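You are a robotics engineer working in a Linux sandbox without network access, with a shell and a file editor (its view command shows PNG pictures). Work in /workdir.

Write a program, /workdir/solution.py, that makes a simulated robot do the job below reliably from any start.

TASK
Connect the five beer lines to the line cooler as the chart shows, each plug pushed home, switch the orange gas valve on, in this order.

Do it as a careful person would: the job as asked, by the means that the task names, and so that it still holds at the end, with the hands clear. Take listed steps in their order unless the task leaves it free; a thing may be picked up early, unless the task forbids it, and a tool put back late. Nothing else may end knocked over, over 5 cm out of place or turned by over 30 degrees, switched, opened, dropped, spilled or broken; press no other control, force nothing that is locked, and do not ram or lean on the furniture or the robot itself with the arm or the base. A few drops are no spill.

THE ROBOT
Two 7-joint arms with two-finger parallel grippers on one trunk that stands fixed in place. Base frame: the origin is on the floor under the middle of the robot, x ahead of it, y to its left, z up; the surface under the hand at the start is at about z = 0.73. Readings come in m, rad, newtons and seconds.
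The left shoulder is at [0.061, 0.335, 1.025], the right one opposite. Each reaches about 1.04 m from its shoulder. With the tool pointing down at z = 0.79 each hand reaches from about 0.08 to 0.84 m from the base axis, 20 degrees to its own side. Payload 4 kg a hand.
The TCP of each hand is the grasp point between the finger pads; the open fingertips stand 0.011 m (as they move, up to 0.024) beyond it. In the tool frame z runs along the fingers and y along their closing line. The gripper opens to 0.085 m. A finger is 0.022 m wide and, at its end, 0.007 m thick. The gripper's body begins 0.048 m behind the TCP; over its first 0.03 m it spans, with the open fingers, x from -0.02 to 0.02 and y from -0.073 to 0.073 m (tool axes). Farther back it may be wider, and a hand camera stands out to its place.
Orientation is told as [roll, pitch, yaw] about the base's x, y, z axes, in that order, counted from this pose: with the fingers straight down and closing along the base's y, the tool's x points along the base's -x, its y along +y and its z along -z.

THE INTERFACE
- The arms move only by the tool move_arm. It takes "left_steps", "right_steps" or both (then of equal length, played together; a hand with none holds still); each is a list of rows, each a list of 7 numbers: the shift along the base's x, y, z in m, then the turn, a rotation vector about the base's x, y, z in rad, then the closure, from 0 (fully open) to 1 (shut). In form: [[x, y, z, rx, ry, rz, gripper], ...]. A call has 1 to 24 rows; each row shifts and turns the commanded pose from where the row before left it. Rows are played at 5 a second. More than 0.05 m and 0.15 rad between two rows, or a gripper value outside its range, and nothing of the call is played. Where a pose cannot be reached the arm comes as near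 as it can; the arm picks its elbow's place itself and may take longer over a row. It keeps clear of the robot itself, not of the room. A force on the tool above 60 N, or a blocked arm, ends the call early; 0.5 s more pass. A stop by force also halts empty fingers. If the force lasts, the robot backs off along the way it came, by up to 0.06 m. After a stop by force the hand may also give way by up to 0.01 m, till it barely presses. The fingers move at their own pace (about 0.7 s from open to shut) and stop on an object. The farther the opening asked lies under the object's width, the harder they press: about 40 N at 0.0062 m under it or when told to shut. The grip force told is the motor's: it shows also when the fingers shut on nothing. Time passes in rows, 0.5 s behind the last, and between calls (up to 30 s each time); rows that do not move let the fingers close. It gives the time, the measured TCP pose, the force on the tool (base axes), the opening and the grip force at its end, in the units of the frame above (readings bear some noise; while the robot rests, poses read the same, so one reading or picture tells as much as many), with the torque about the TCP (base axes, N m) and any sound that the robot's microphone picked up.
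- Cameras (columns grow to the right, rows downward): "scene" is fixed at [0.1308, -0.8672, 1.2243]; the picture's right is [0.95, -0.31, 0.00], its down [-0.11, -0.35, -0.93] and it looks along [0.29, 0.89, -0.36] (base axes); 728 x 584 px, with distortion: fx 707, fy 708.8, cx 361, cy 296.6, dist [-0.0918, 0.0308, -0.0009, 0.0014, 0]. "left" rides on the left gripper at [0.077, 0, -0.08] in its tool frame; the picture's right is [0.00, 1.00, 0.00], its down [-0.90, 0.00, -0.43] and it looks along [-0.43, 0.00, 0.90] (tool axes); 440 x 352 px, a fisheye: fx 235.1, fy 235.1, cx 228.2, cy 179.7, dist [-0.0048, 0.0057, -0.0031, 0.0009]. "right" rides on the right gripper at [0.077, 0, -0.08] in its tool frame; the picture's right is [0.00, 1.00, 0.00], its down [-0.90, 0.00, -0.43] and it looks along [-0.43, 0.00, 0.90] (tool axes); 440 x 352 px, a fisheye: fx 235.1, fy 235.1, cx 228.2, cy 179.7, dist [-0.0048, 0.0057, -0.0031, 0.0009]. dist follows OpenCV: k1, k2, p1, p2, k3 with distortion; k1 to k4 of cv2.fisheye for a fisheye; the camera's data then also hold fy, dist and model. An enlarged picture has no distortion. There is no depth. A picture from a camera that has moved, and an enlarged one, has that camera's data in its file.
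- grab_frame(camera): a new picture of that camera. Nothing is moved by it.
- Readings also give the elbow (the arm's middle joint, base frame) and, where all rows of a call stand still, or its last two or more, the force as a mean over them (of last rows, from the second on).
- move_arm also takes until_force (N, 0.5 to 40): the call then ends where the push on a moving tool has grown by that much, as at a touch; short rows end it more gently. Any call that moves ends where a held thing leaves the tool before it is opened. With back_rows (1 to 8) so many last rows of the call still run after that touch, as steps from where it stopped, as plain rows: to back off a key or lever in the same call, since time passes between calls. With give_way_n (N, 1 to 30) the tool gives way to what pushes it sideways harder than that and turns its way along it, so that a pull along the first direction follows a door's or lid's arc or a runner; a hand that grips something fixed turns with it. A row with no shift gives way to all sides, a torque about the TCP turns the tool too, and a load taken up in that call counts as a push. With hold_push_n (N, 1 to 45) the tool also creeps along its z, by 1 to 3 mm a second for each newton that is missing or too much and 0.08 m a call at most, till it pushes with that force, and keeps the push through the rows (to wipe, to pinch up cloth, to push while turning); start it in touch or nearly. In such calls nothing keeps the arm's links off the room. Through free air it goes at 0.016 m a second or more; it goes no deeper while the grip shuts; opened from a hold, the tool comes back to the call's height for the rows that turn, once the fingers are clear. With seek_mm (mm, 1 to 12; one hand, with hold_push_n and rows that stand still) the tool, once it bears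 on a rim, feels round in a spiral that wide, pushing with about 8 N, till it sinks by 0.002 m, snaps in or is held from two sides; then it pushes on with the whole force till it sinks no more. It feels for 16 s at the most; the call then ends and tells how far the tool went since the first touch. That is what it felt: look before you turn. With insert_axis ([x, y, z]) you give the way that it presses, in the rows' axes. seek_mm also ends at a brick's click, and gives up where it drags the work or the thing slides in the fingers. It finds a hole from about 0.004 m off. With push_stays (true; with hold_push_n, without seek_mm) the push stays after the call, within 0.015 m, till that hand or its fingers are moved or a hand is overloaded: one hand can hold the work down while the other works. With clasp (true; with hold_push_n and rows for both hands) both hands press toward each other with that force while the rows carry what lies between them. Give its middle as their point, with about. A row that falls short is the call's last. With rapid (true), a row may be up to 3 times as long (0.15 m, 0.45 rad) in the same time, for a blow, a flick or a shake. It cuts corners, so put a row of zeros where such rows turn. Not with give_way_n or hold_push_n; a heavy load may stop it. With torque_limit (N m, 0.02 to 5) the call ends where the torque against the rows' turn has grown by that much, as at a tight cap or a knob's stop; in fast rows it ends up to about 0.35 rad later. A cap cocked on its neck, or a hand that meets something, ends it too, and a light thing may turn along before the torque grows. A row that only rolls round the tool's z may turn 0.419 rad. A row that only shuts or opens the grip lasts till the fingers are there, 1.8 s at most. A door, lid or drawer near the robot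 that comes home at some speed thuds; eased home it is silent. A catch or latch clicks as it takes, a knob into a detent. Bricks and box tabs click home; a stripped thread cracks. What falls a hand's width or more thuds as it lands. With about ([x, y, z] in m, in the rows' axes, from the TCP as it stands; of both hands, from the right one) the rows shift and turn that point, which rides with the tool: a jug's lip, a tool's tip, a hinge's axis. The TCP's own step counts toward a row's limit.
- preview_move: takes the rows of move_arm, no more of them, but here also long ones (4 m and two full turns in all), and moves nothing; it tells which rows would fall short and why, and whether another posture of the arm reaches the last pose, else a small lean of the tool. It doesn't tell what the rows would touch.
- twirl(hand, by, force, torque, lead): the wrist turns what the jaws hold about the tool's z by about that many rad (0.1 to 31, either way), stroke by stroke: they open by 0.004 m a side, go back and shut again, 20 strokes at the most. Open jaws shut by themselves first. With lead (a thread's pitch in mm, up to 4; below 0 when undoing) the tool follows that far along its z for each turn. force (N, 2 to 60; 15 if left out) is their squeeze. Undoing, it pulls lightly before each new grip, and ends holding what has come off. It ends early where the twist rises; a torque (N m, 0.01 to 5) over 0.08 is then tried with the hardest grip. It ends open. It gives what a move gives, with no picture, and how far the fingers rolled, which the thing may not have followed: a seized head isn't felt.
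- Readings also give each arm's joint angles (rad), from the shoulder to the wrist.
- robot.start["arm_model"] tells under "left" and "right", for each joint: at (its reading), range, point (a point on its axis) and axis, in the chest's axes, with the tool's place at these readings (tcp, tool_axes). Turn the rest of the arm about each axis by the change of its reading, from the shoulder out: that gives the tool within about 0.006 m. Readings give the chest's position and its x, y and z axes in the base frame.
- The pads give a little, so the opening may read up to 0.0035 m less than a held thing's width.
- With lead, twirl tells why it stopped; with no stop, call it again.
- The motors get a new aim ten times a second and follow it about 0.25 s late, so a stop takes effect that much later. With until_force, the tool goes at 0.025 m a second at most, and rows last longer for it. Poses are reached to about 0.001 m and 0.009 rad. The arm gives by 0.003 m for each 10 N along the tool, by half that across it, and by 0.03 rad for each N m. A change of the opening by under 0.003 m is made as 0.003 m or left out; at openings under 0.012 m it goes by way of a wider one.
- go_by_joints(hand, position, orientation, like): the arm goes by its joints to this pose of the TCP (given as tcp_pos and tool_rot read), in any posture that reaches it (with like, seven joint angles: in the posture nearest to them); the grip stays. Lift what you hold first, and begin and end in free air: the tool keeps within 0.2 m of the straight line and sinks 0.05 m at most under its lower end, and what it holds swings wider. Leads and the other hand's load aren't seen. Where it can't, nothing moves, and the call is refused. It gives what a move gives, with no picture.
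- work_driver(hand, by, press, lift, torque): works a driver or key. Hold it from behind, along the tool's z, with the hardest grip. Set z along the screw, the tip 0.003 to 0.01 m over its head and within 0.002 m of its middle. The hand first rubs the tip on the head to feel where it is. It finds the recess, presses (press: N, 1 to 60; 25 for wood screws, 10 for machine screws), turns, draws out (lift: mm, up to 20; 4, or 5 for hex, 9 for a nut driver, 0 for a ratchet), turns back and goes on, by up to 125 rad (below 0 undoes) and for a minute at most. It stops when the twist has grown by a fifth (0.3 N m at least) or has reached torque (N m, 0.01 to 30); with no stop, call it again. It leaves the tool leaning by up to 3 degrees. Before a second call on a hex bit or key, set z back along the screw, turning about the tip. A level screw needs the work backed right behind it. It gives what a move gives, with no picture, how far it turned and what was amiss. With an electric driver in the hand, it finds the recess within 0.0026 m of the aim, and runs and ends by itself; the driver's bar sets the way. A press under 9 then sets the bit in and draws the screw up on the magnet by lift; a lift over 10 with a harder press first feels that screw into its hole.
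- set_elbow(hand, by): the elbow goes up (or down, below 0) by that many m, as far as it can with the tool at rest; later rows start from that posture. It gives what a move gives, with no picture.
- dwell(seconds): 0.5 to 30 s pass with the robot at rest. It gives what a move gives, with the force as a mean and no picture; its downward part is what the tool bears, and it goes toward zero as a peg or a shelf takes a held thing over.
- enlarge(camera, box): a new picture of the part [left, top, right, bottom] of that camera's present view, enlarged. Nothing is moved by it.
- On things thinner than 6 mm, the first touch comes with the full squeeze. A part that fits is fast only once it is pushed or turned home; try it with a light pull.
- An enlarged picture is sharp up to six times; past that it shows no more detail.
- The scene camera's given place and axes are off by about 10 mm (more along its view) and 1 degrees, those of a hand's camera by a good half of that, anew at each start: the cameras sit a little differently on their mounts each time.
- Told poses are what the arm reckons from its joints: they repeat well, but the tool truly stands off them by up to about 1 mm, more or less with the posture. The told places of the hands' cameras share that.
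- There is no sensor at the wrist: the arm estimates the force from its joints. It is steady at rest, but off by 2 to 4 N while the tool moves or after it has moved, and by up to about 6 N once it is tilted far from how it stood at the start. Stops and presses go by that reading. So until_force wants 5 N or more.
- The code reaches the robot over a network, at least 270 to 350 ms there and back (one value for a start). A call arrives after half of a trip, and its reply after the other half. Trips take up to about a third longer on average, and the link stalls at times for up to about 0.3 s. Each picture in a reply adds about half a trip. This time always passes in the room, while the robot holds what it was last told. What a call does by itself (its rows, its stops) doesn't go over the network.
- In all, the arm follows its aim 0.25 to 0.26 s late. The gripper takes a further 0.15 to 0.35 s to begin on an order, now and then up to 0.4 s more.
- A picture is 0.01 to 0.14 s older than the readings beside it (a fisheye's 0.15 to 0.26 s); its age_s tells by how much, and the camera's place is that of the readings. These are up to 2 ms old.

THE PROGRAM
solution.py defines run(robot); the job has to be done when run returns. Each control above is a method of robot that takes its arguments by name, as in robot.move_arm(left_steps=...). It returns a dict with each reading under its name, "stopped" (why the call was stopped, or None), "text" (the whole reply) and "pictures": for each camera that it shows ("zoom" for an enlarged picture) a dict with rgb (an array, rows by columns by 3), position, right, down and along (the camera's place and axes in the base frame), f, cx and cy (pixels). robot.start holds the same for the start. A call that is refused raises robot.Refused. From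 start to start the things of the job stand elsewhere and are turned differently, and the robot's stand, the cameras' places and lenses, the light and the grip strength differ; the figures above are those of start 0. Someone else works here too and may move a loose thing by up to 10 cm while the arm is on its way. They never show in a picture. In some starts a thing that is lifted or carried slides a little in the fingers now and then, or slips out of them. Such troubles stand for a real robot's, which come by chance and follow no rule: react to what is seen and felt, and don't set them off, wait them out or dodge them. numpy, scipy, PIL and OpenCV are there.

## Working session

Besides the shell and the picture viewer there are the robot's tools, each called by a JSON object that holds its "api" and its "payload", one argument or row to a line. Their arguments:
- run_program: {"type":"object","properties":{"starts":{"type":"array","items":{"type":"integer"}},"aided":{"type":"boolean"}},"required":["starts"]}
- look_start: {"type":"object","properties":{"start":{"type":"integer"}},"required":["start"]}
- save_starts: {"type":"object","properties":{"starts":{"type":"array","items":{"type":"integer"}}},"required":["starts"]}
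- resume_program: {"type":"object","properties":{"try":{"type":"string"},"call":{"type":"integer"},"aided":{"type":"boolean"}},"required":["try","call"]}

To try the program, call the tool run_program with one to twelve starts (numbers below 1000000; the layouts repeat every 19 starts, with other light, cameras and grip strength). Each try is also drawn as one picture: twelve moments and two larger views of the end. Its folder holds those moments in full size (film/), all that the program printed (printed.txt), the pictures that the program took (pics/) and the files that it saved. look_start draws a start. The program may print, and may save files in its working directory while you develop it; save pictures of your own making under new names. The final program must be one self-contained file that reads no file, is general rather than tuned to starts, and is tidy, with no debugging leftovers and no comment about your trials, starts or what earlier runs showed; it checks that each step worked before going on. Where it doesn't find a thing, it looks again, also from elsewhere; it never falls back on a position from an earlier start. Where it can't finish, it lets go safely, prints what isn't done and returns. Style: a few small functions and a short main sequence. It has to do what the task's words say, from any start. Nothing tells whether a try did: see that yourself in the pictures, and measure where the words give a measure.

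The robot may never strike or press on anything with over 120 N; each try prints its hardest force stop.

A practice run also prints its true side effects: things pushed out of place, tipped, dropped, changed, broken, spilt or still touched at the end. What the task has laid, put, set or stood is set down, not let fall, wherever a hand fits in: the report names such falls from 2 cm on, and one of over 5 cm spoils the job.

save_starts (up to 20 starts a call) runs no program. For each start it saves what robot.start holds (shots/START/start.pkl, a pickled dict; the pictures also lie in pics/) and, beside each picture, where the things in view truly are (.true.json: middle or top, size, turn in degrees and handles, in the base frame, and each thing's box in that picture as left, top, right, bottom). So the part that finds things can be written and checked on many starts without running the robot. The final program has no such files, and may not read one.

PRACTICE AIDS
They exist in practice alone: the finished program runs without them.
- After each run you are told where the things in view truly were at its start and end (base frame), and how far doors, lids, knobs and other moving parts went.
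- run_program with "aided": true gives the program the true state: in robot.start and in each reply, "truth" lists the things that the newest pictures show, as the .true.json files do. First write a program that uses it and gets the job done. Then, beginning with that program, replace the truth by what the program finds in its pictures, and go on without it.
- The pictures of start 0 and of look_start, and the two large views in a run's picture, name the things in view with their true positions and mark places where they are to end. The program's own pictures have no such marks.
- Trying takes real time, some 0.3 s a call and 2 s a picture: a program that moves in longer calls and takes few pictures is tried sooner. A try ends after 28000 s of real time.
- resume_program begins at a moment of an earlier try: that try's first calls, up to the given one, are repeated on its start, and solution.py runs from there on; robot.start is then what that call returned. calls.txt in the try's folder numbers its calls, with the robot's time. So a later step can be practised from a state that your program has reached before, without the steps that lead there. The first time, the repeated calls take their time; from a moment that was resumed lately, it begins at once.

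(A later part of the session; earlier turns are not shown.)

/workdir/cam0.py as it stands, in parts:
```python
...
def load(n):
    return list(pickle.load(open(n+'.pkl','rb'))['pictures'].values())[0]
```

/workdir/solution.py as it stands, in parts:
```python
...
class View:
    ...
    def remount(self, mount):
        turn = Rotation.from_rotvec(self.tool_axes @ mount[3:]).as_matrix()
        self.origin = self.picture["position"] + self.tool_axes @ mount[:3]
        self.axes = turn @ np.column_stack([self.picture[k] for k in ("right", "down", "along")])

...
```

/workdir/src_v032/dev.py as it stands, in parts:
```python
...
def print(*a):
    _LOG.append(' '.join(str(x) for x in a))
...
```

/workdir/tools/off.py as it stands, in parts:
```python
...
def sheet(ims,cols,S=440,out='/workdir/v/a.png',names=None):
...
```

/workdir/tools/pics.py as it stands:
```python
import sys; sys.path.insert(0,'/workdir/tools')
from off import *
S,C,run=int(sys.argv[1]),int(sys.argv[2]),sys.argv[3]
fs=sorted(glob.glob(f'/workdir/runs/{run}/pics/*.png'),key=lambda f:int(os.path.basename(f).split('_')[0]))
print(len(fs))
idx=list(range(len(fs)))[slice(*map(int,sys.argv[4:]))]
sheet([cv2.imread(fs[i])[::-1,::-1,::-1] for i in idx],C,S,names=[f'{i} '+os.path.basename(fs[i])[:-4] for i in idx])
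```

View /workdir/v/a.png

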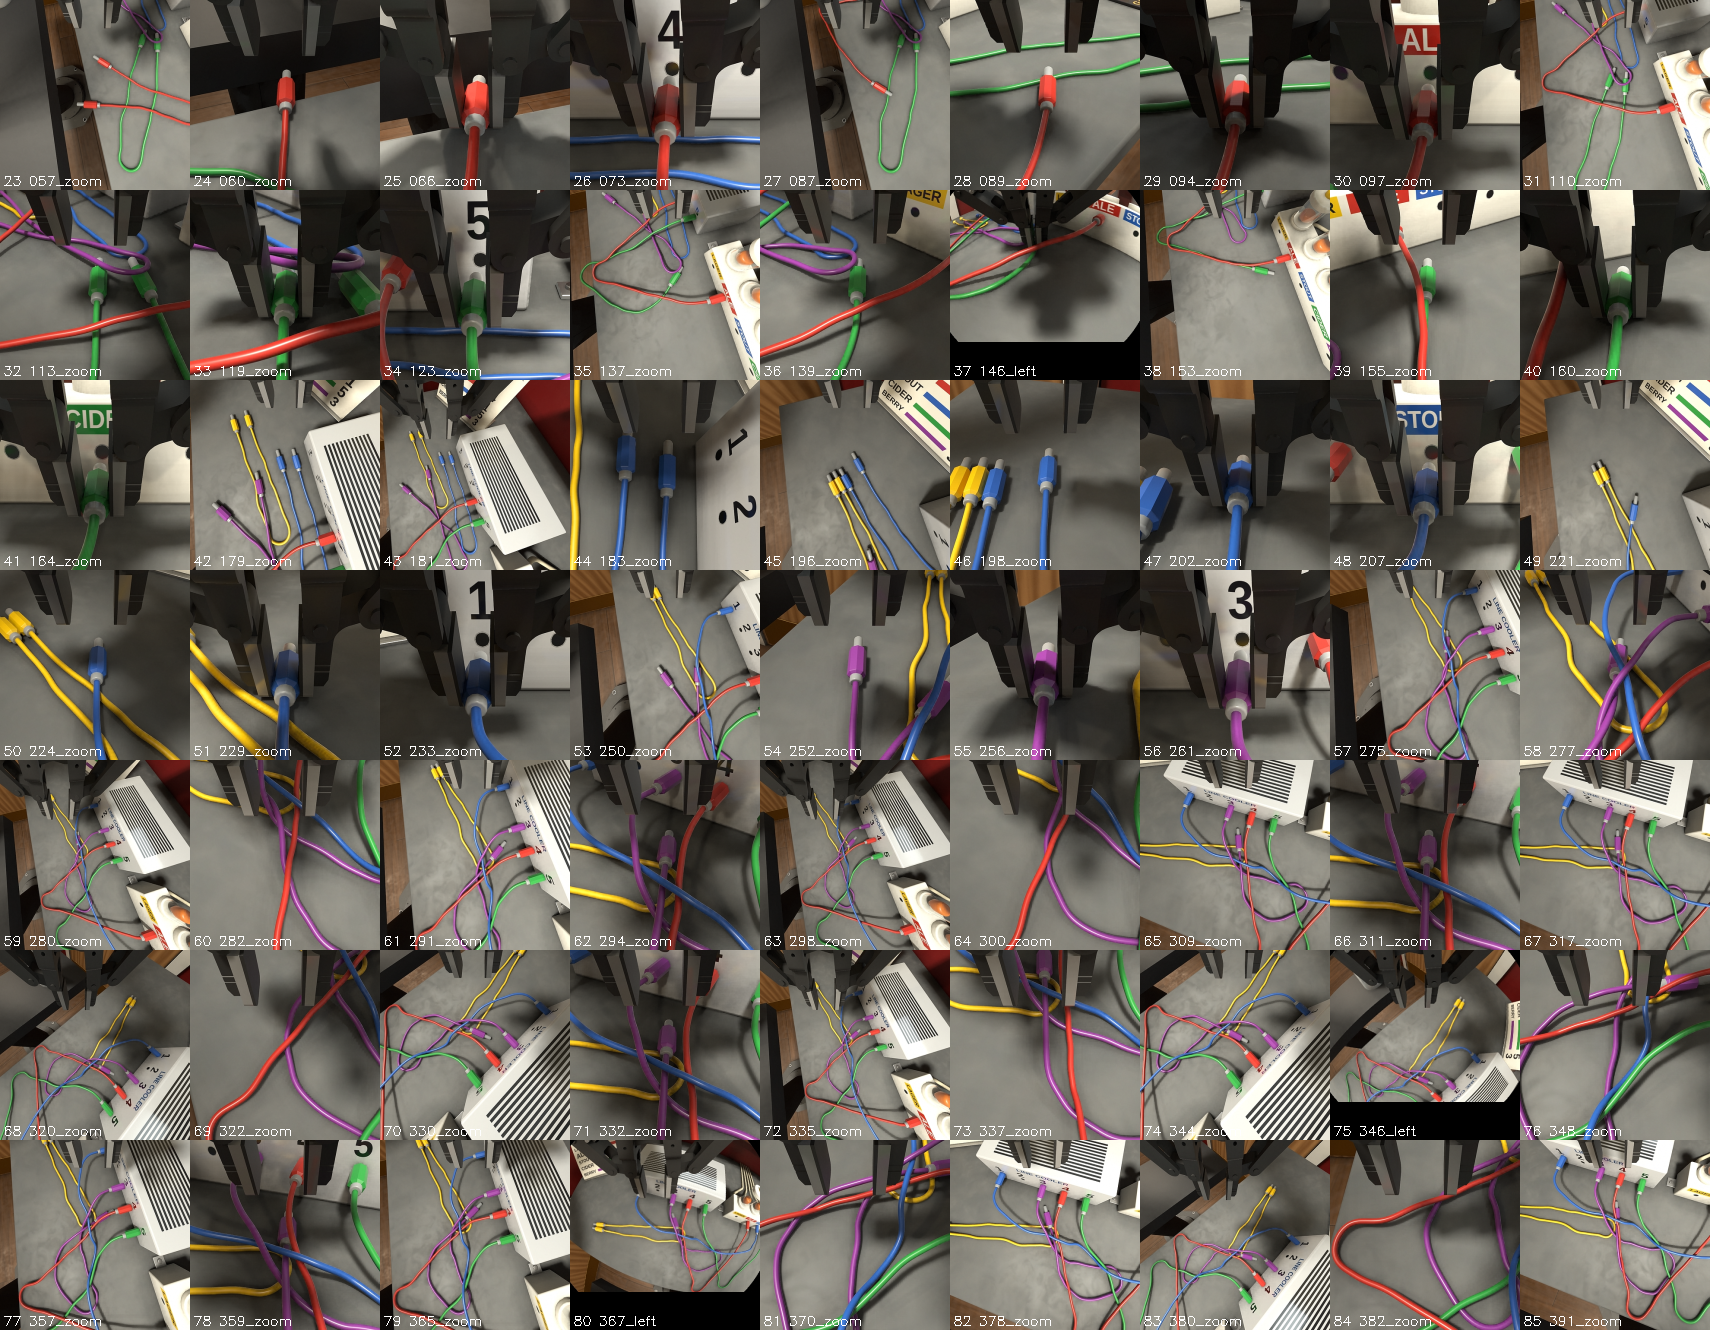

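```bash
cd /workdir; python3 tools/pics.py 170 10 032_start125 86 152; cp v/a.png v/b.png; python3 tools/pics.py 170 10 032_start135 23 95; for d in runs/032_*; do echo "$d: $(ls $d/pics | grep '_left.png' | awk -F_ '$1+0>57{printf "%s ", $1}')"; done
```

```text
164
107
runs/032_start124: 
runs/032_start125: 146 346 367 416 436 439 443 463 562 565 596 
runs/032_start126: 
runs/032_start127: 194 
runs/032_start128: 133 303 
runs/032_start129: 
runs/032_start130: 
runs/032_start131: 145 
runs/032_start132: 
runs/032_start133: 099 283 
runs/032_start134: 
runs/032_start135: 394 
```

View /workdir/v/b.png

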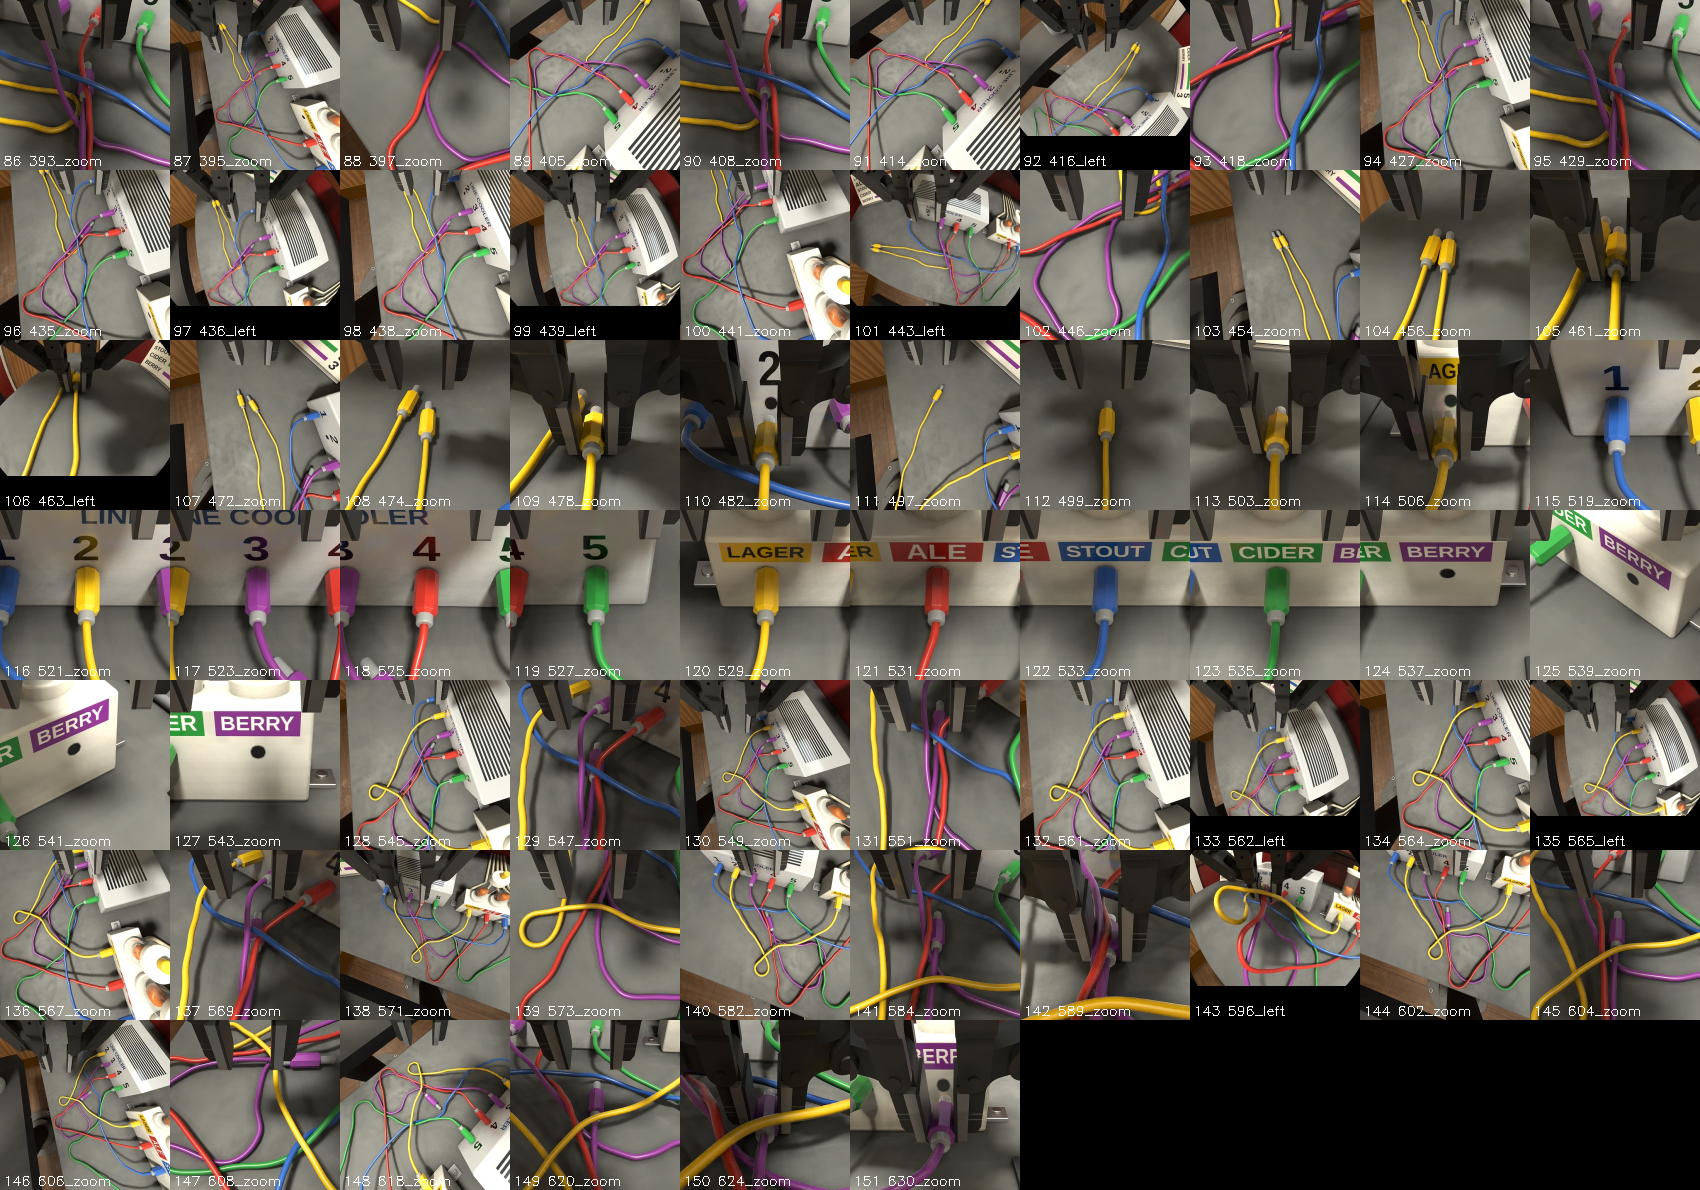

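View /workdir/v/a.png

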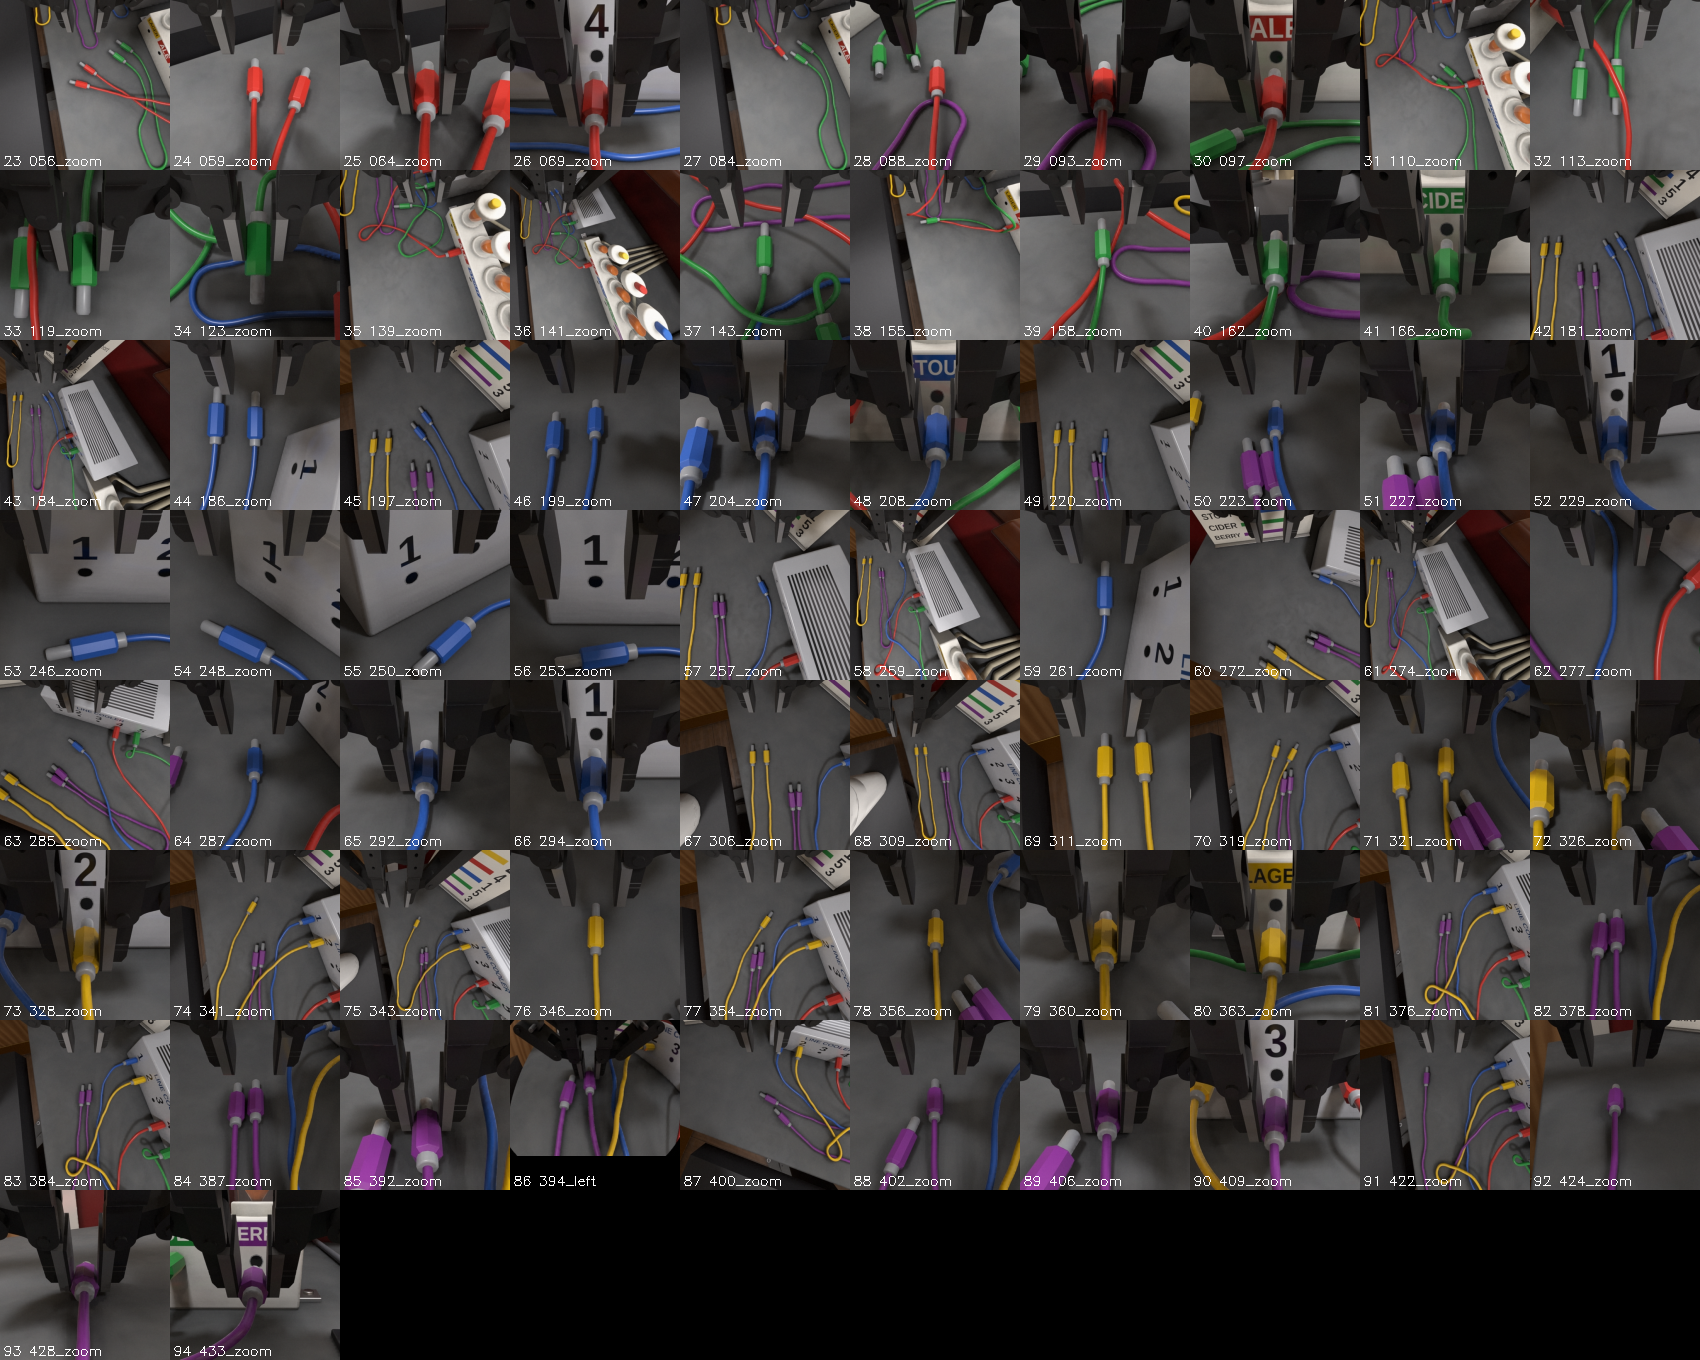

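```bash
cd /workdir; python3 - <<'E'
import sys,json; sys.path.insert(0,'/workdir/tools')
from off import *
ims=[];names=[]
for r in range(124,135):
    if r==125: continue
    fs=sorted(glob.glob(f'/workdir/runs/032_start{r}/pics/*.png'),key=lambda f:int(os.path.basename(f).split('_')[0]))[23:-12]
    s=''
    for f in fs:
        j=json.load(open(f[:-4]+'.json')); z=j['position'][2]
        k='L' if 'left' in f and z<0.98 else 'o' if z>0.985 else 'h' if z>0.875 else 'g'
        s+=k
        if k=='L':
            i=fs.index(f)
            for g in fs[i-2:i+2]: ims.append(cv2.imread(g)[::-1,::-1,::-1]); names.append(f'{r} '+os.path.basename(g))
    print(r,s.replace('ohgg','. '))
sheet(ims,8,200,names=names)
E
cmp solution.py final_v032.py && cmp solution.py runs/032_start135/solution.py && echo same
```

```text
124 . oggg. oggohohoohoggg. . . ogggoohogogoohoggg. 
126 . oggg. oggg. oh. hhhh. . ooh. oggg. 
127 . oggg. oggg. ohgL. . ogggoohoggg. 
128 . oggg. ooogggohg. oggg. oggg. ooohoh. 
129 . oggg. oggg. . . . . . 
130 . ogggooh. ogggogohogggooh. . . . oggg
131 . oggg. oggLogooh. . . . . oohoggg. hh
132 . oggg. ogggoggg. . . oh. oggg
133 ogggogggLoggg. ogggogggogggogggogggogLogggoggg
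134 . oggg. . . . . ooh. oohoggg. 
same
```

View /workdir/v/a.png

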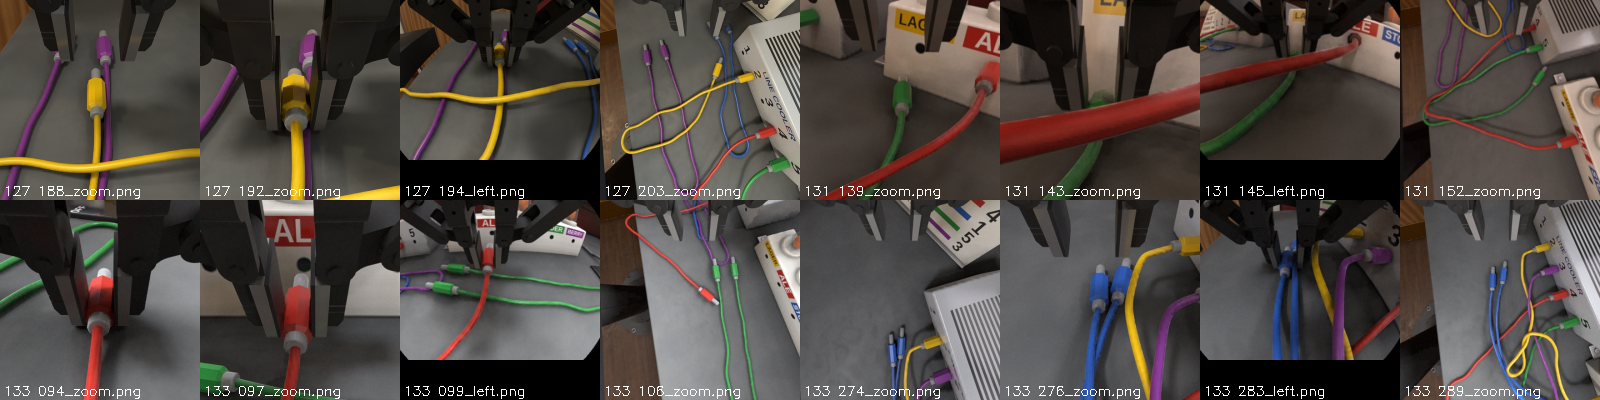

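```bash
cd /workdir; python3 - <<'E'
import sys,json; sys.path.insert(0,'/workdir/tools')
from off import *
ims=[];names=[]
for r,a in ((124,12),(126,23),(128,17),(130,15)):
    fs=sorted(glob.glob(f'/workdir/runs/032_start{r}/pics/*.png'),key=lambda f:int(os.path.basename(f).split('_')[0]))[23:-12]
    for g in fs[a:a+8]: ims.append(cv2.imread(g)[::-1,::-1,::-1]); names.append(f'{r} '+os.path.basename(g))
sheet(ims,8,200,names=names)
E
```

```text
(no output)
```

View /workdir/v/a.png

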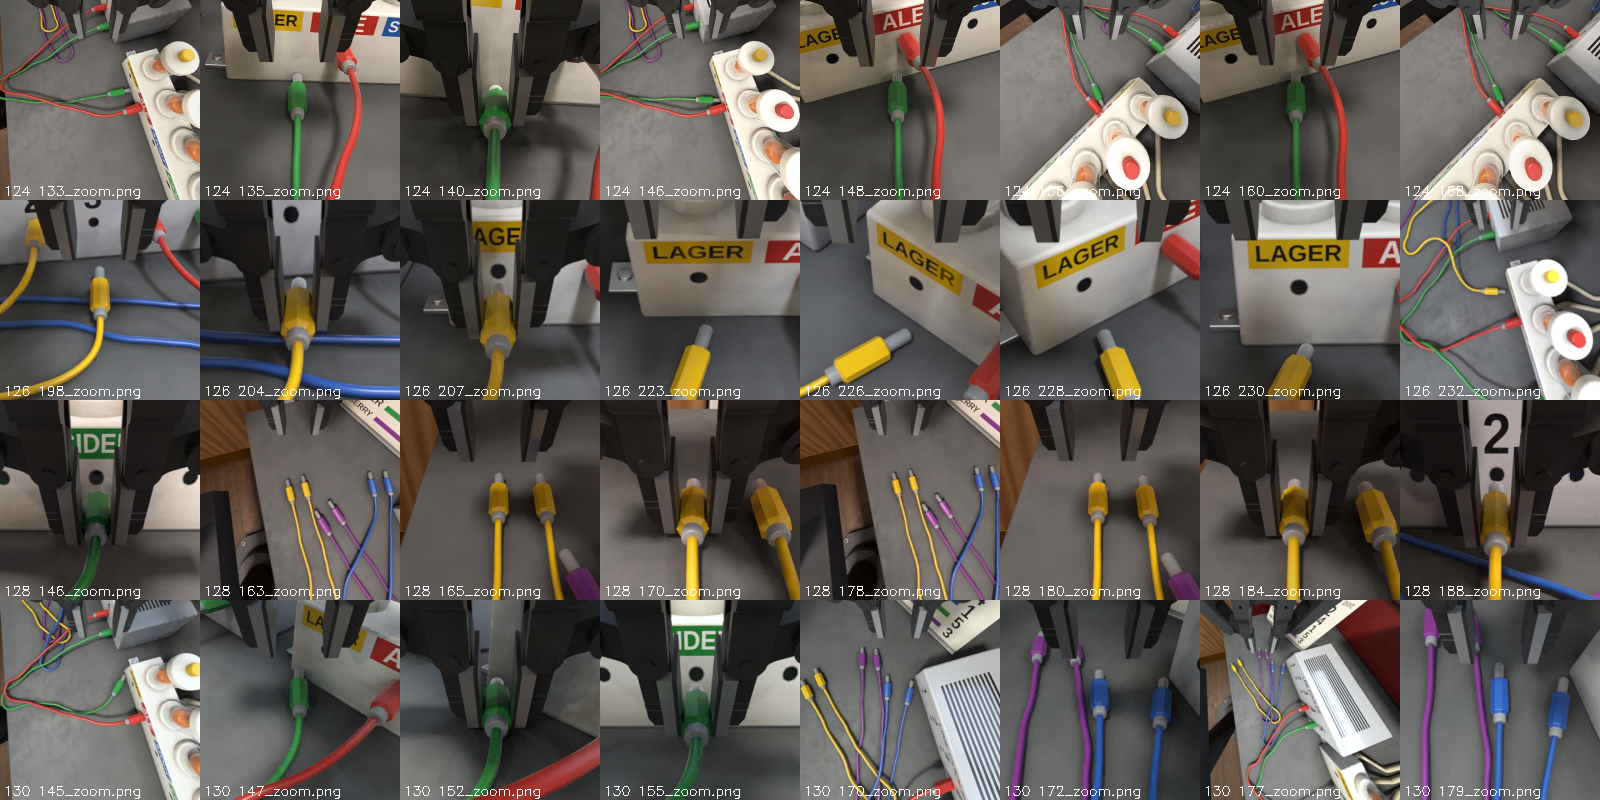

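```bash
cd /workdir && md5sum solution.py final_v032.py runs/032_start135/solution.py runs/032_start124/solution.py 2>&1; wc -l solution.py; python -m py_compile solution.py && echo compiles; grep -n -i -E "open\(|truth|pickle|imwrite|\.save\(|np\.load|debug|start [0-9]|earlier run|trial" solution.py; ls runs | tail -15
```

```text
c34c6e3e8492da30ce0d7648d8249132  solution.py
c34c6e3e8492da30ce0d7648d8249132  final_v032.py
c34c6e3e8492da30ce0d7648d8249132  runs/032_start135/solution.py
c34c6e3e8492da30ce0d7648d8249132  runs/032_start124/solution.py
1595 solution.py
compiles
029_start119
030_start119
031_start119
032_start124
032_start125
032_start126
032_start127
032_start128
032_start129
032_start130
032_start131
032_start132
032_start133
032_start134
032_start135
```

```bash
cd /workdir && for d in runs/032_start*; do echo "== $d"; cat $d/printed.txt | head -30; done
```

```text
== runs/032_start124
== runs/032_start125
== runs/032_start126
== runs/032_start127
== runs/032_start128
== runs/032_start129
== runs/032_start130
== runs/032_start131
== runs/032_start132
== runs/032_start133
== runs/032_start134
== runs/032_start135
```

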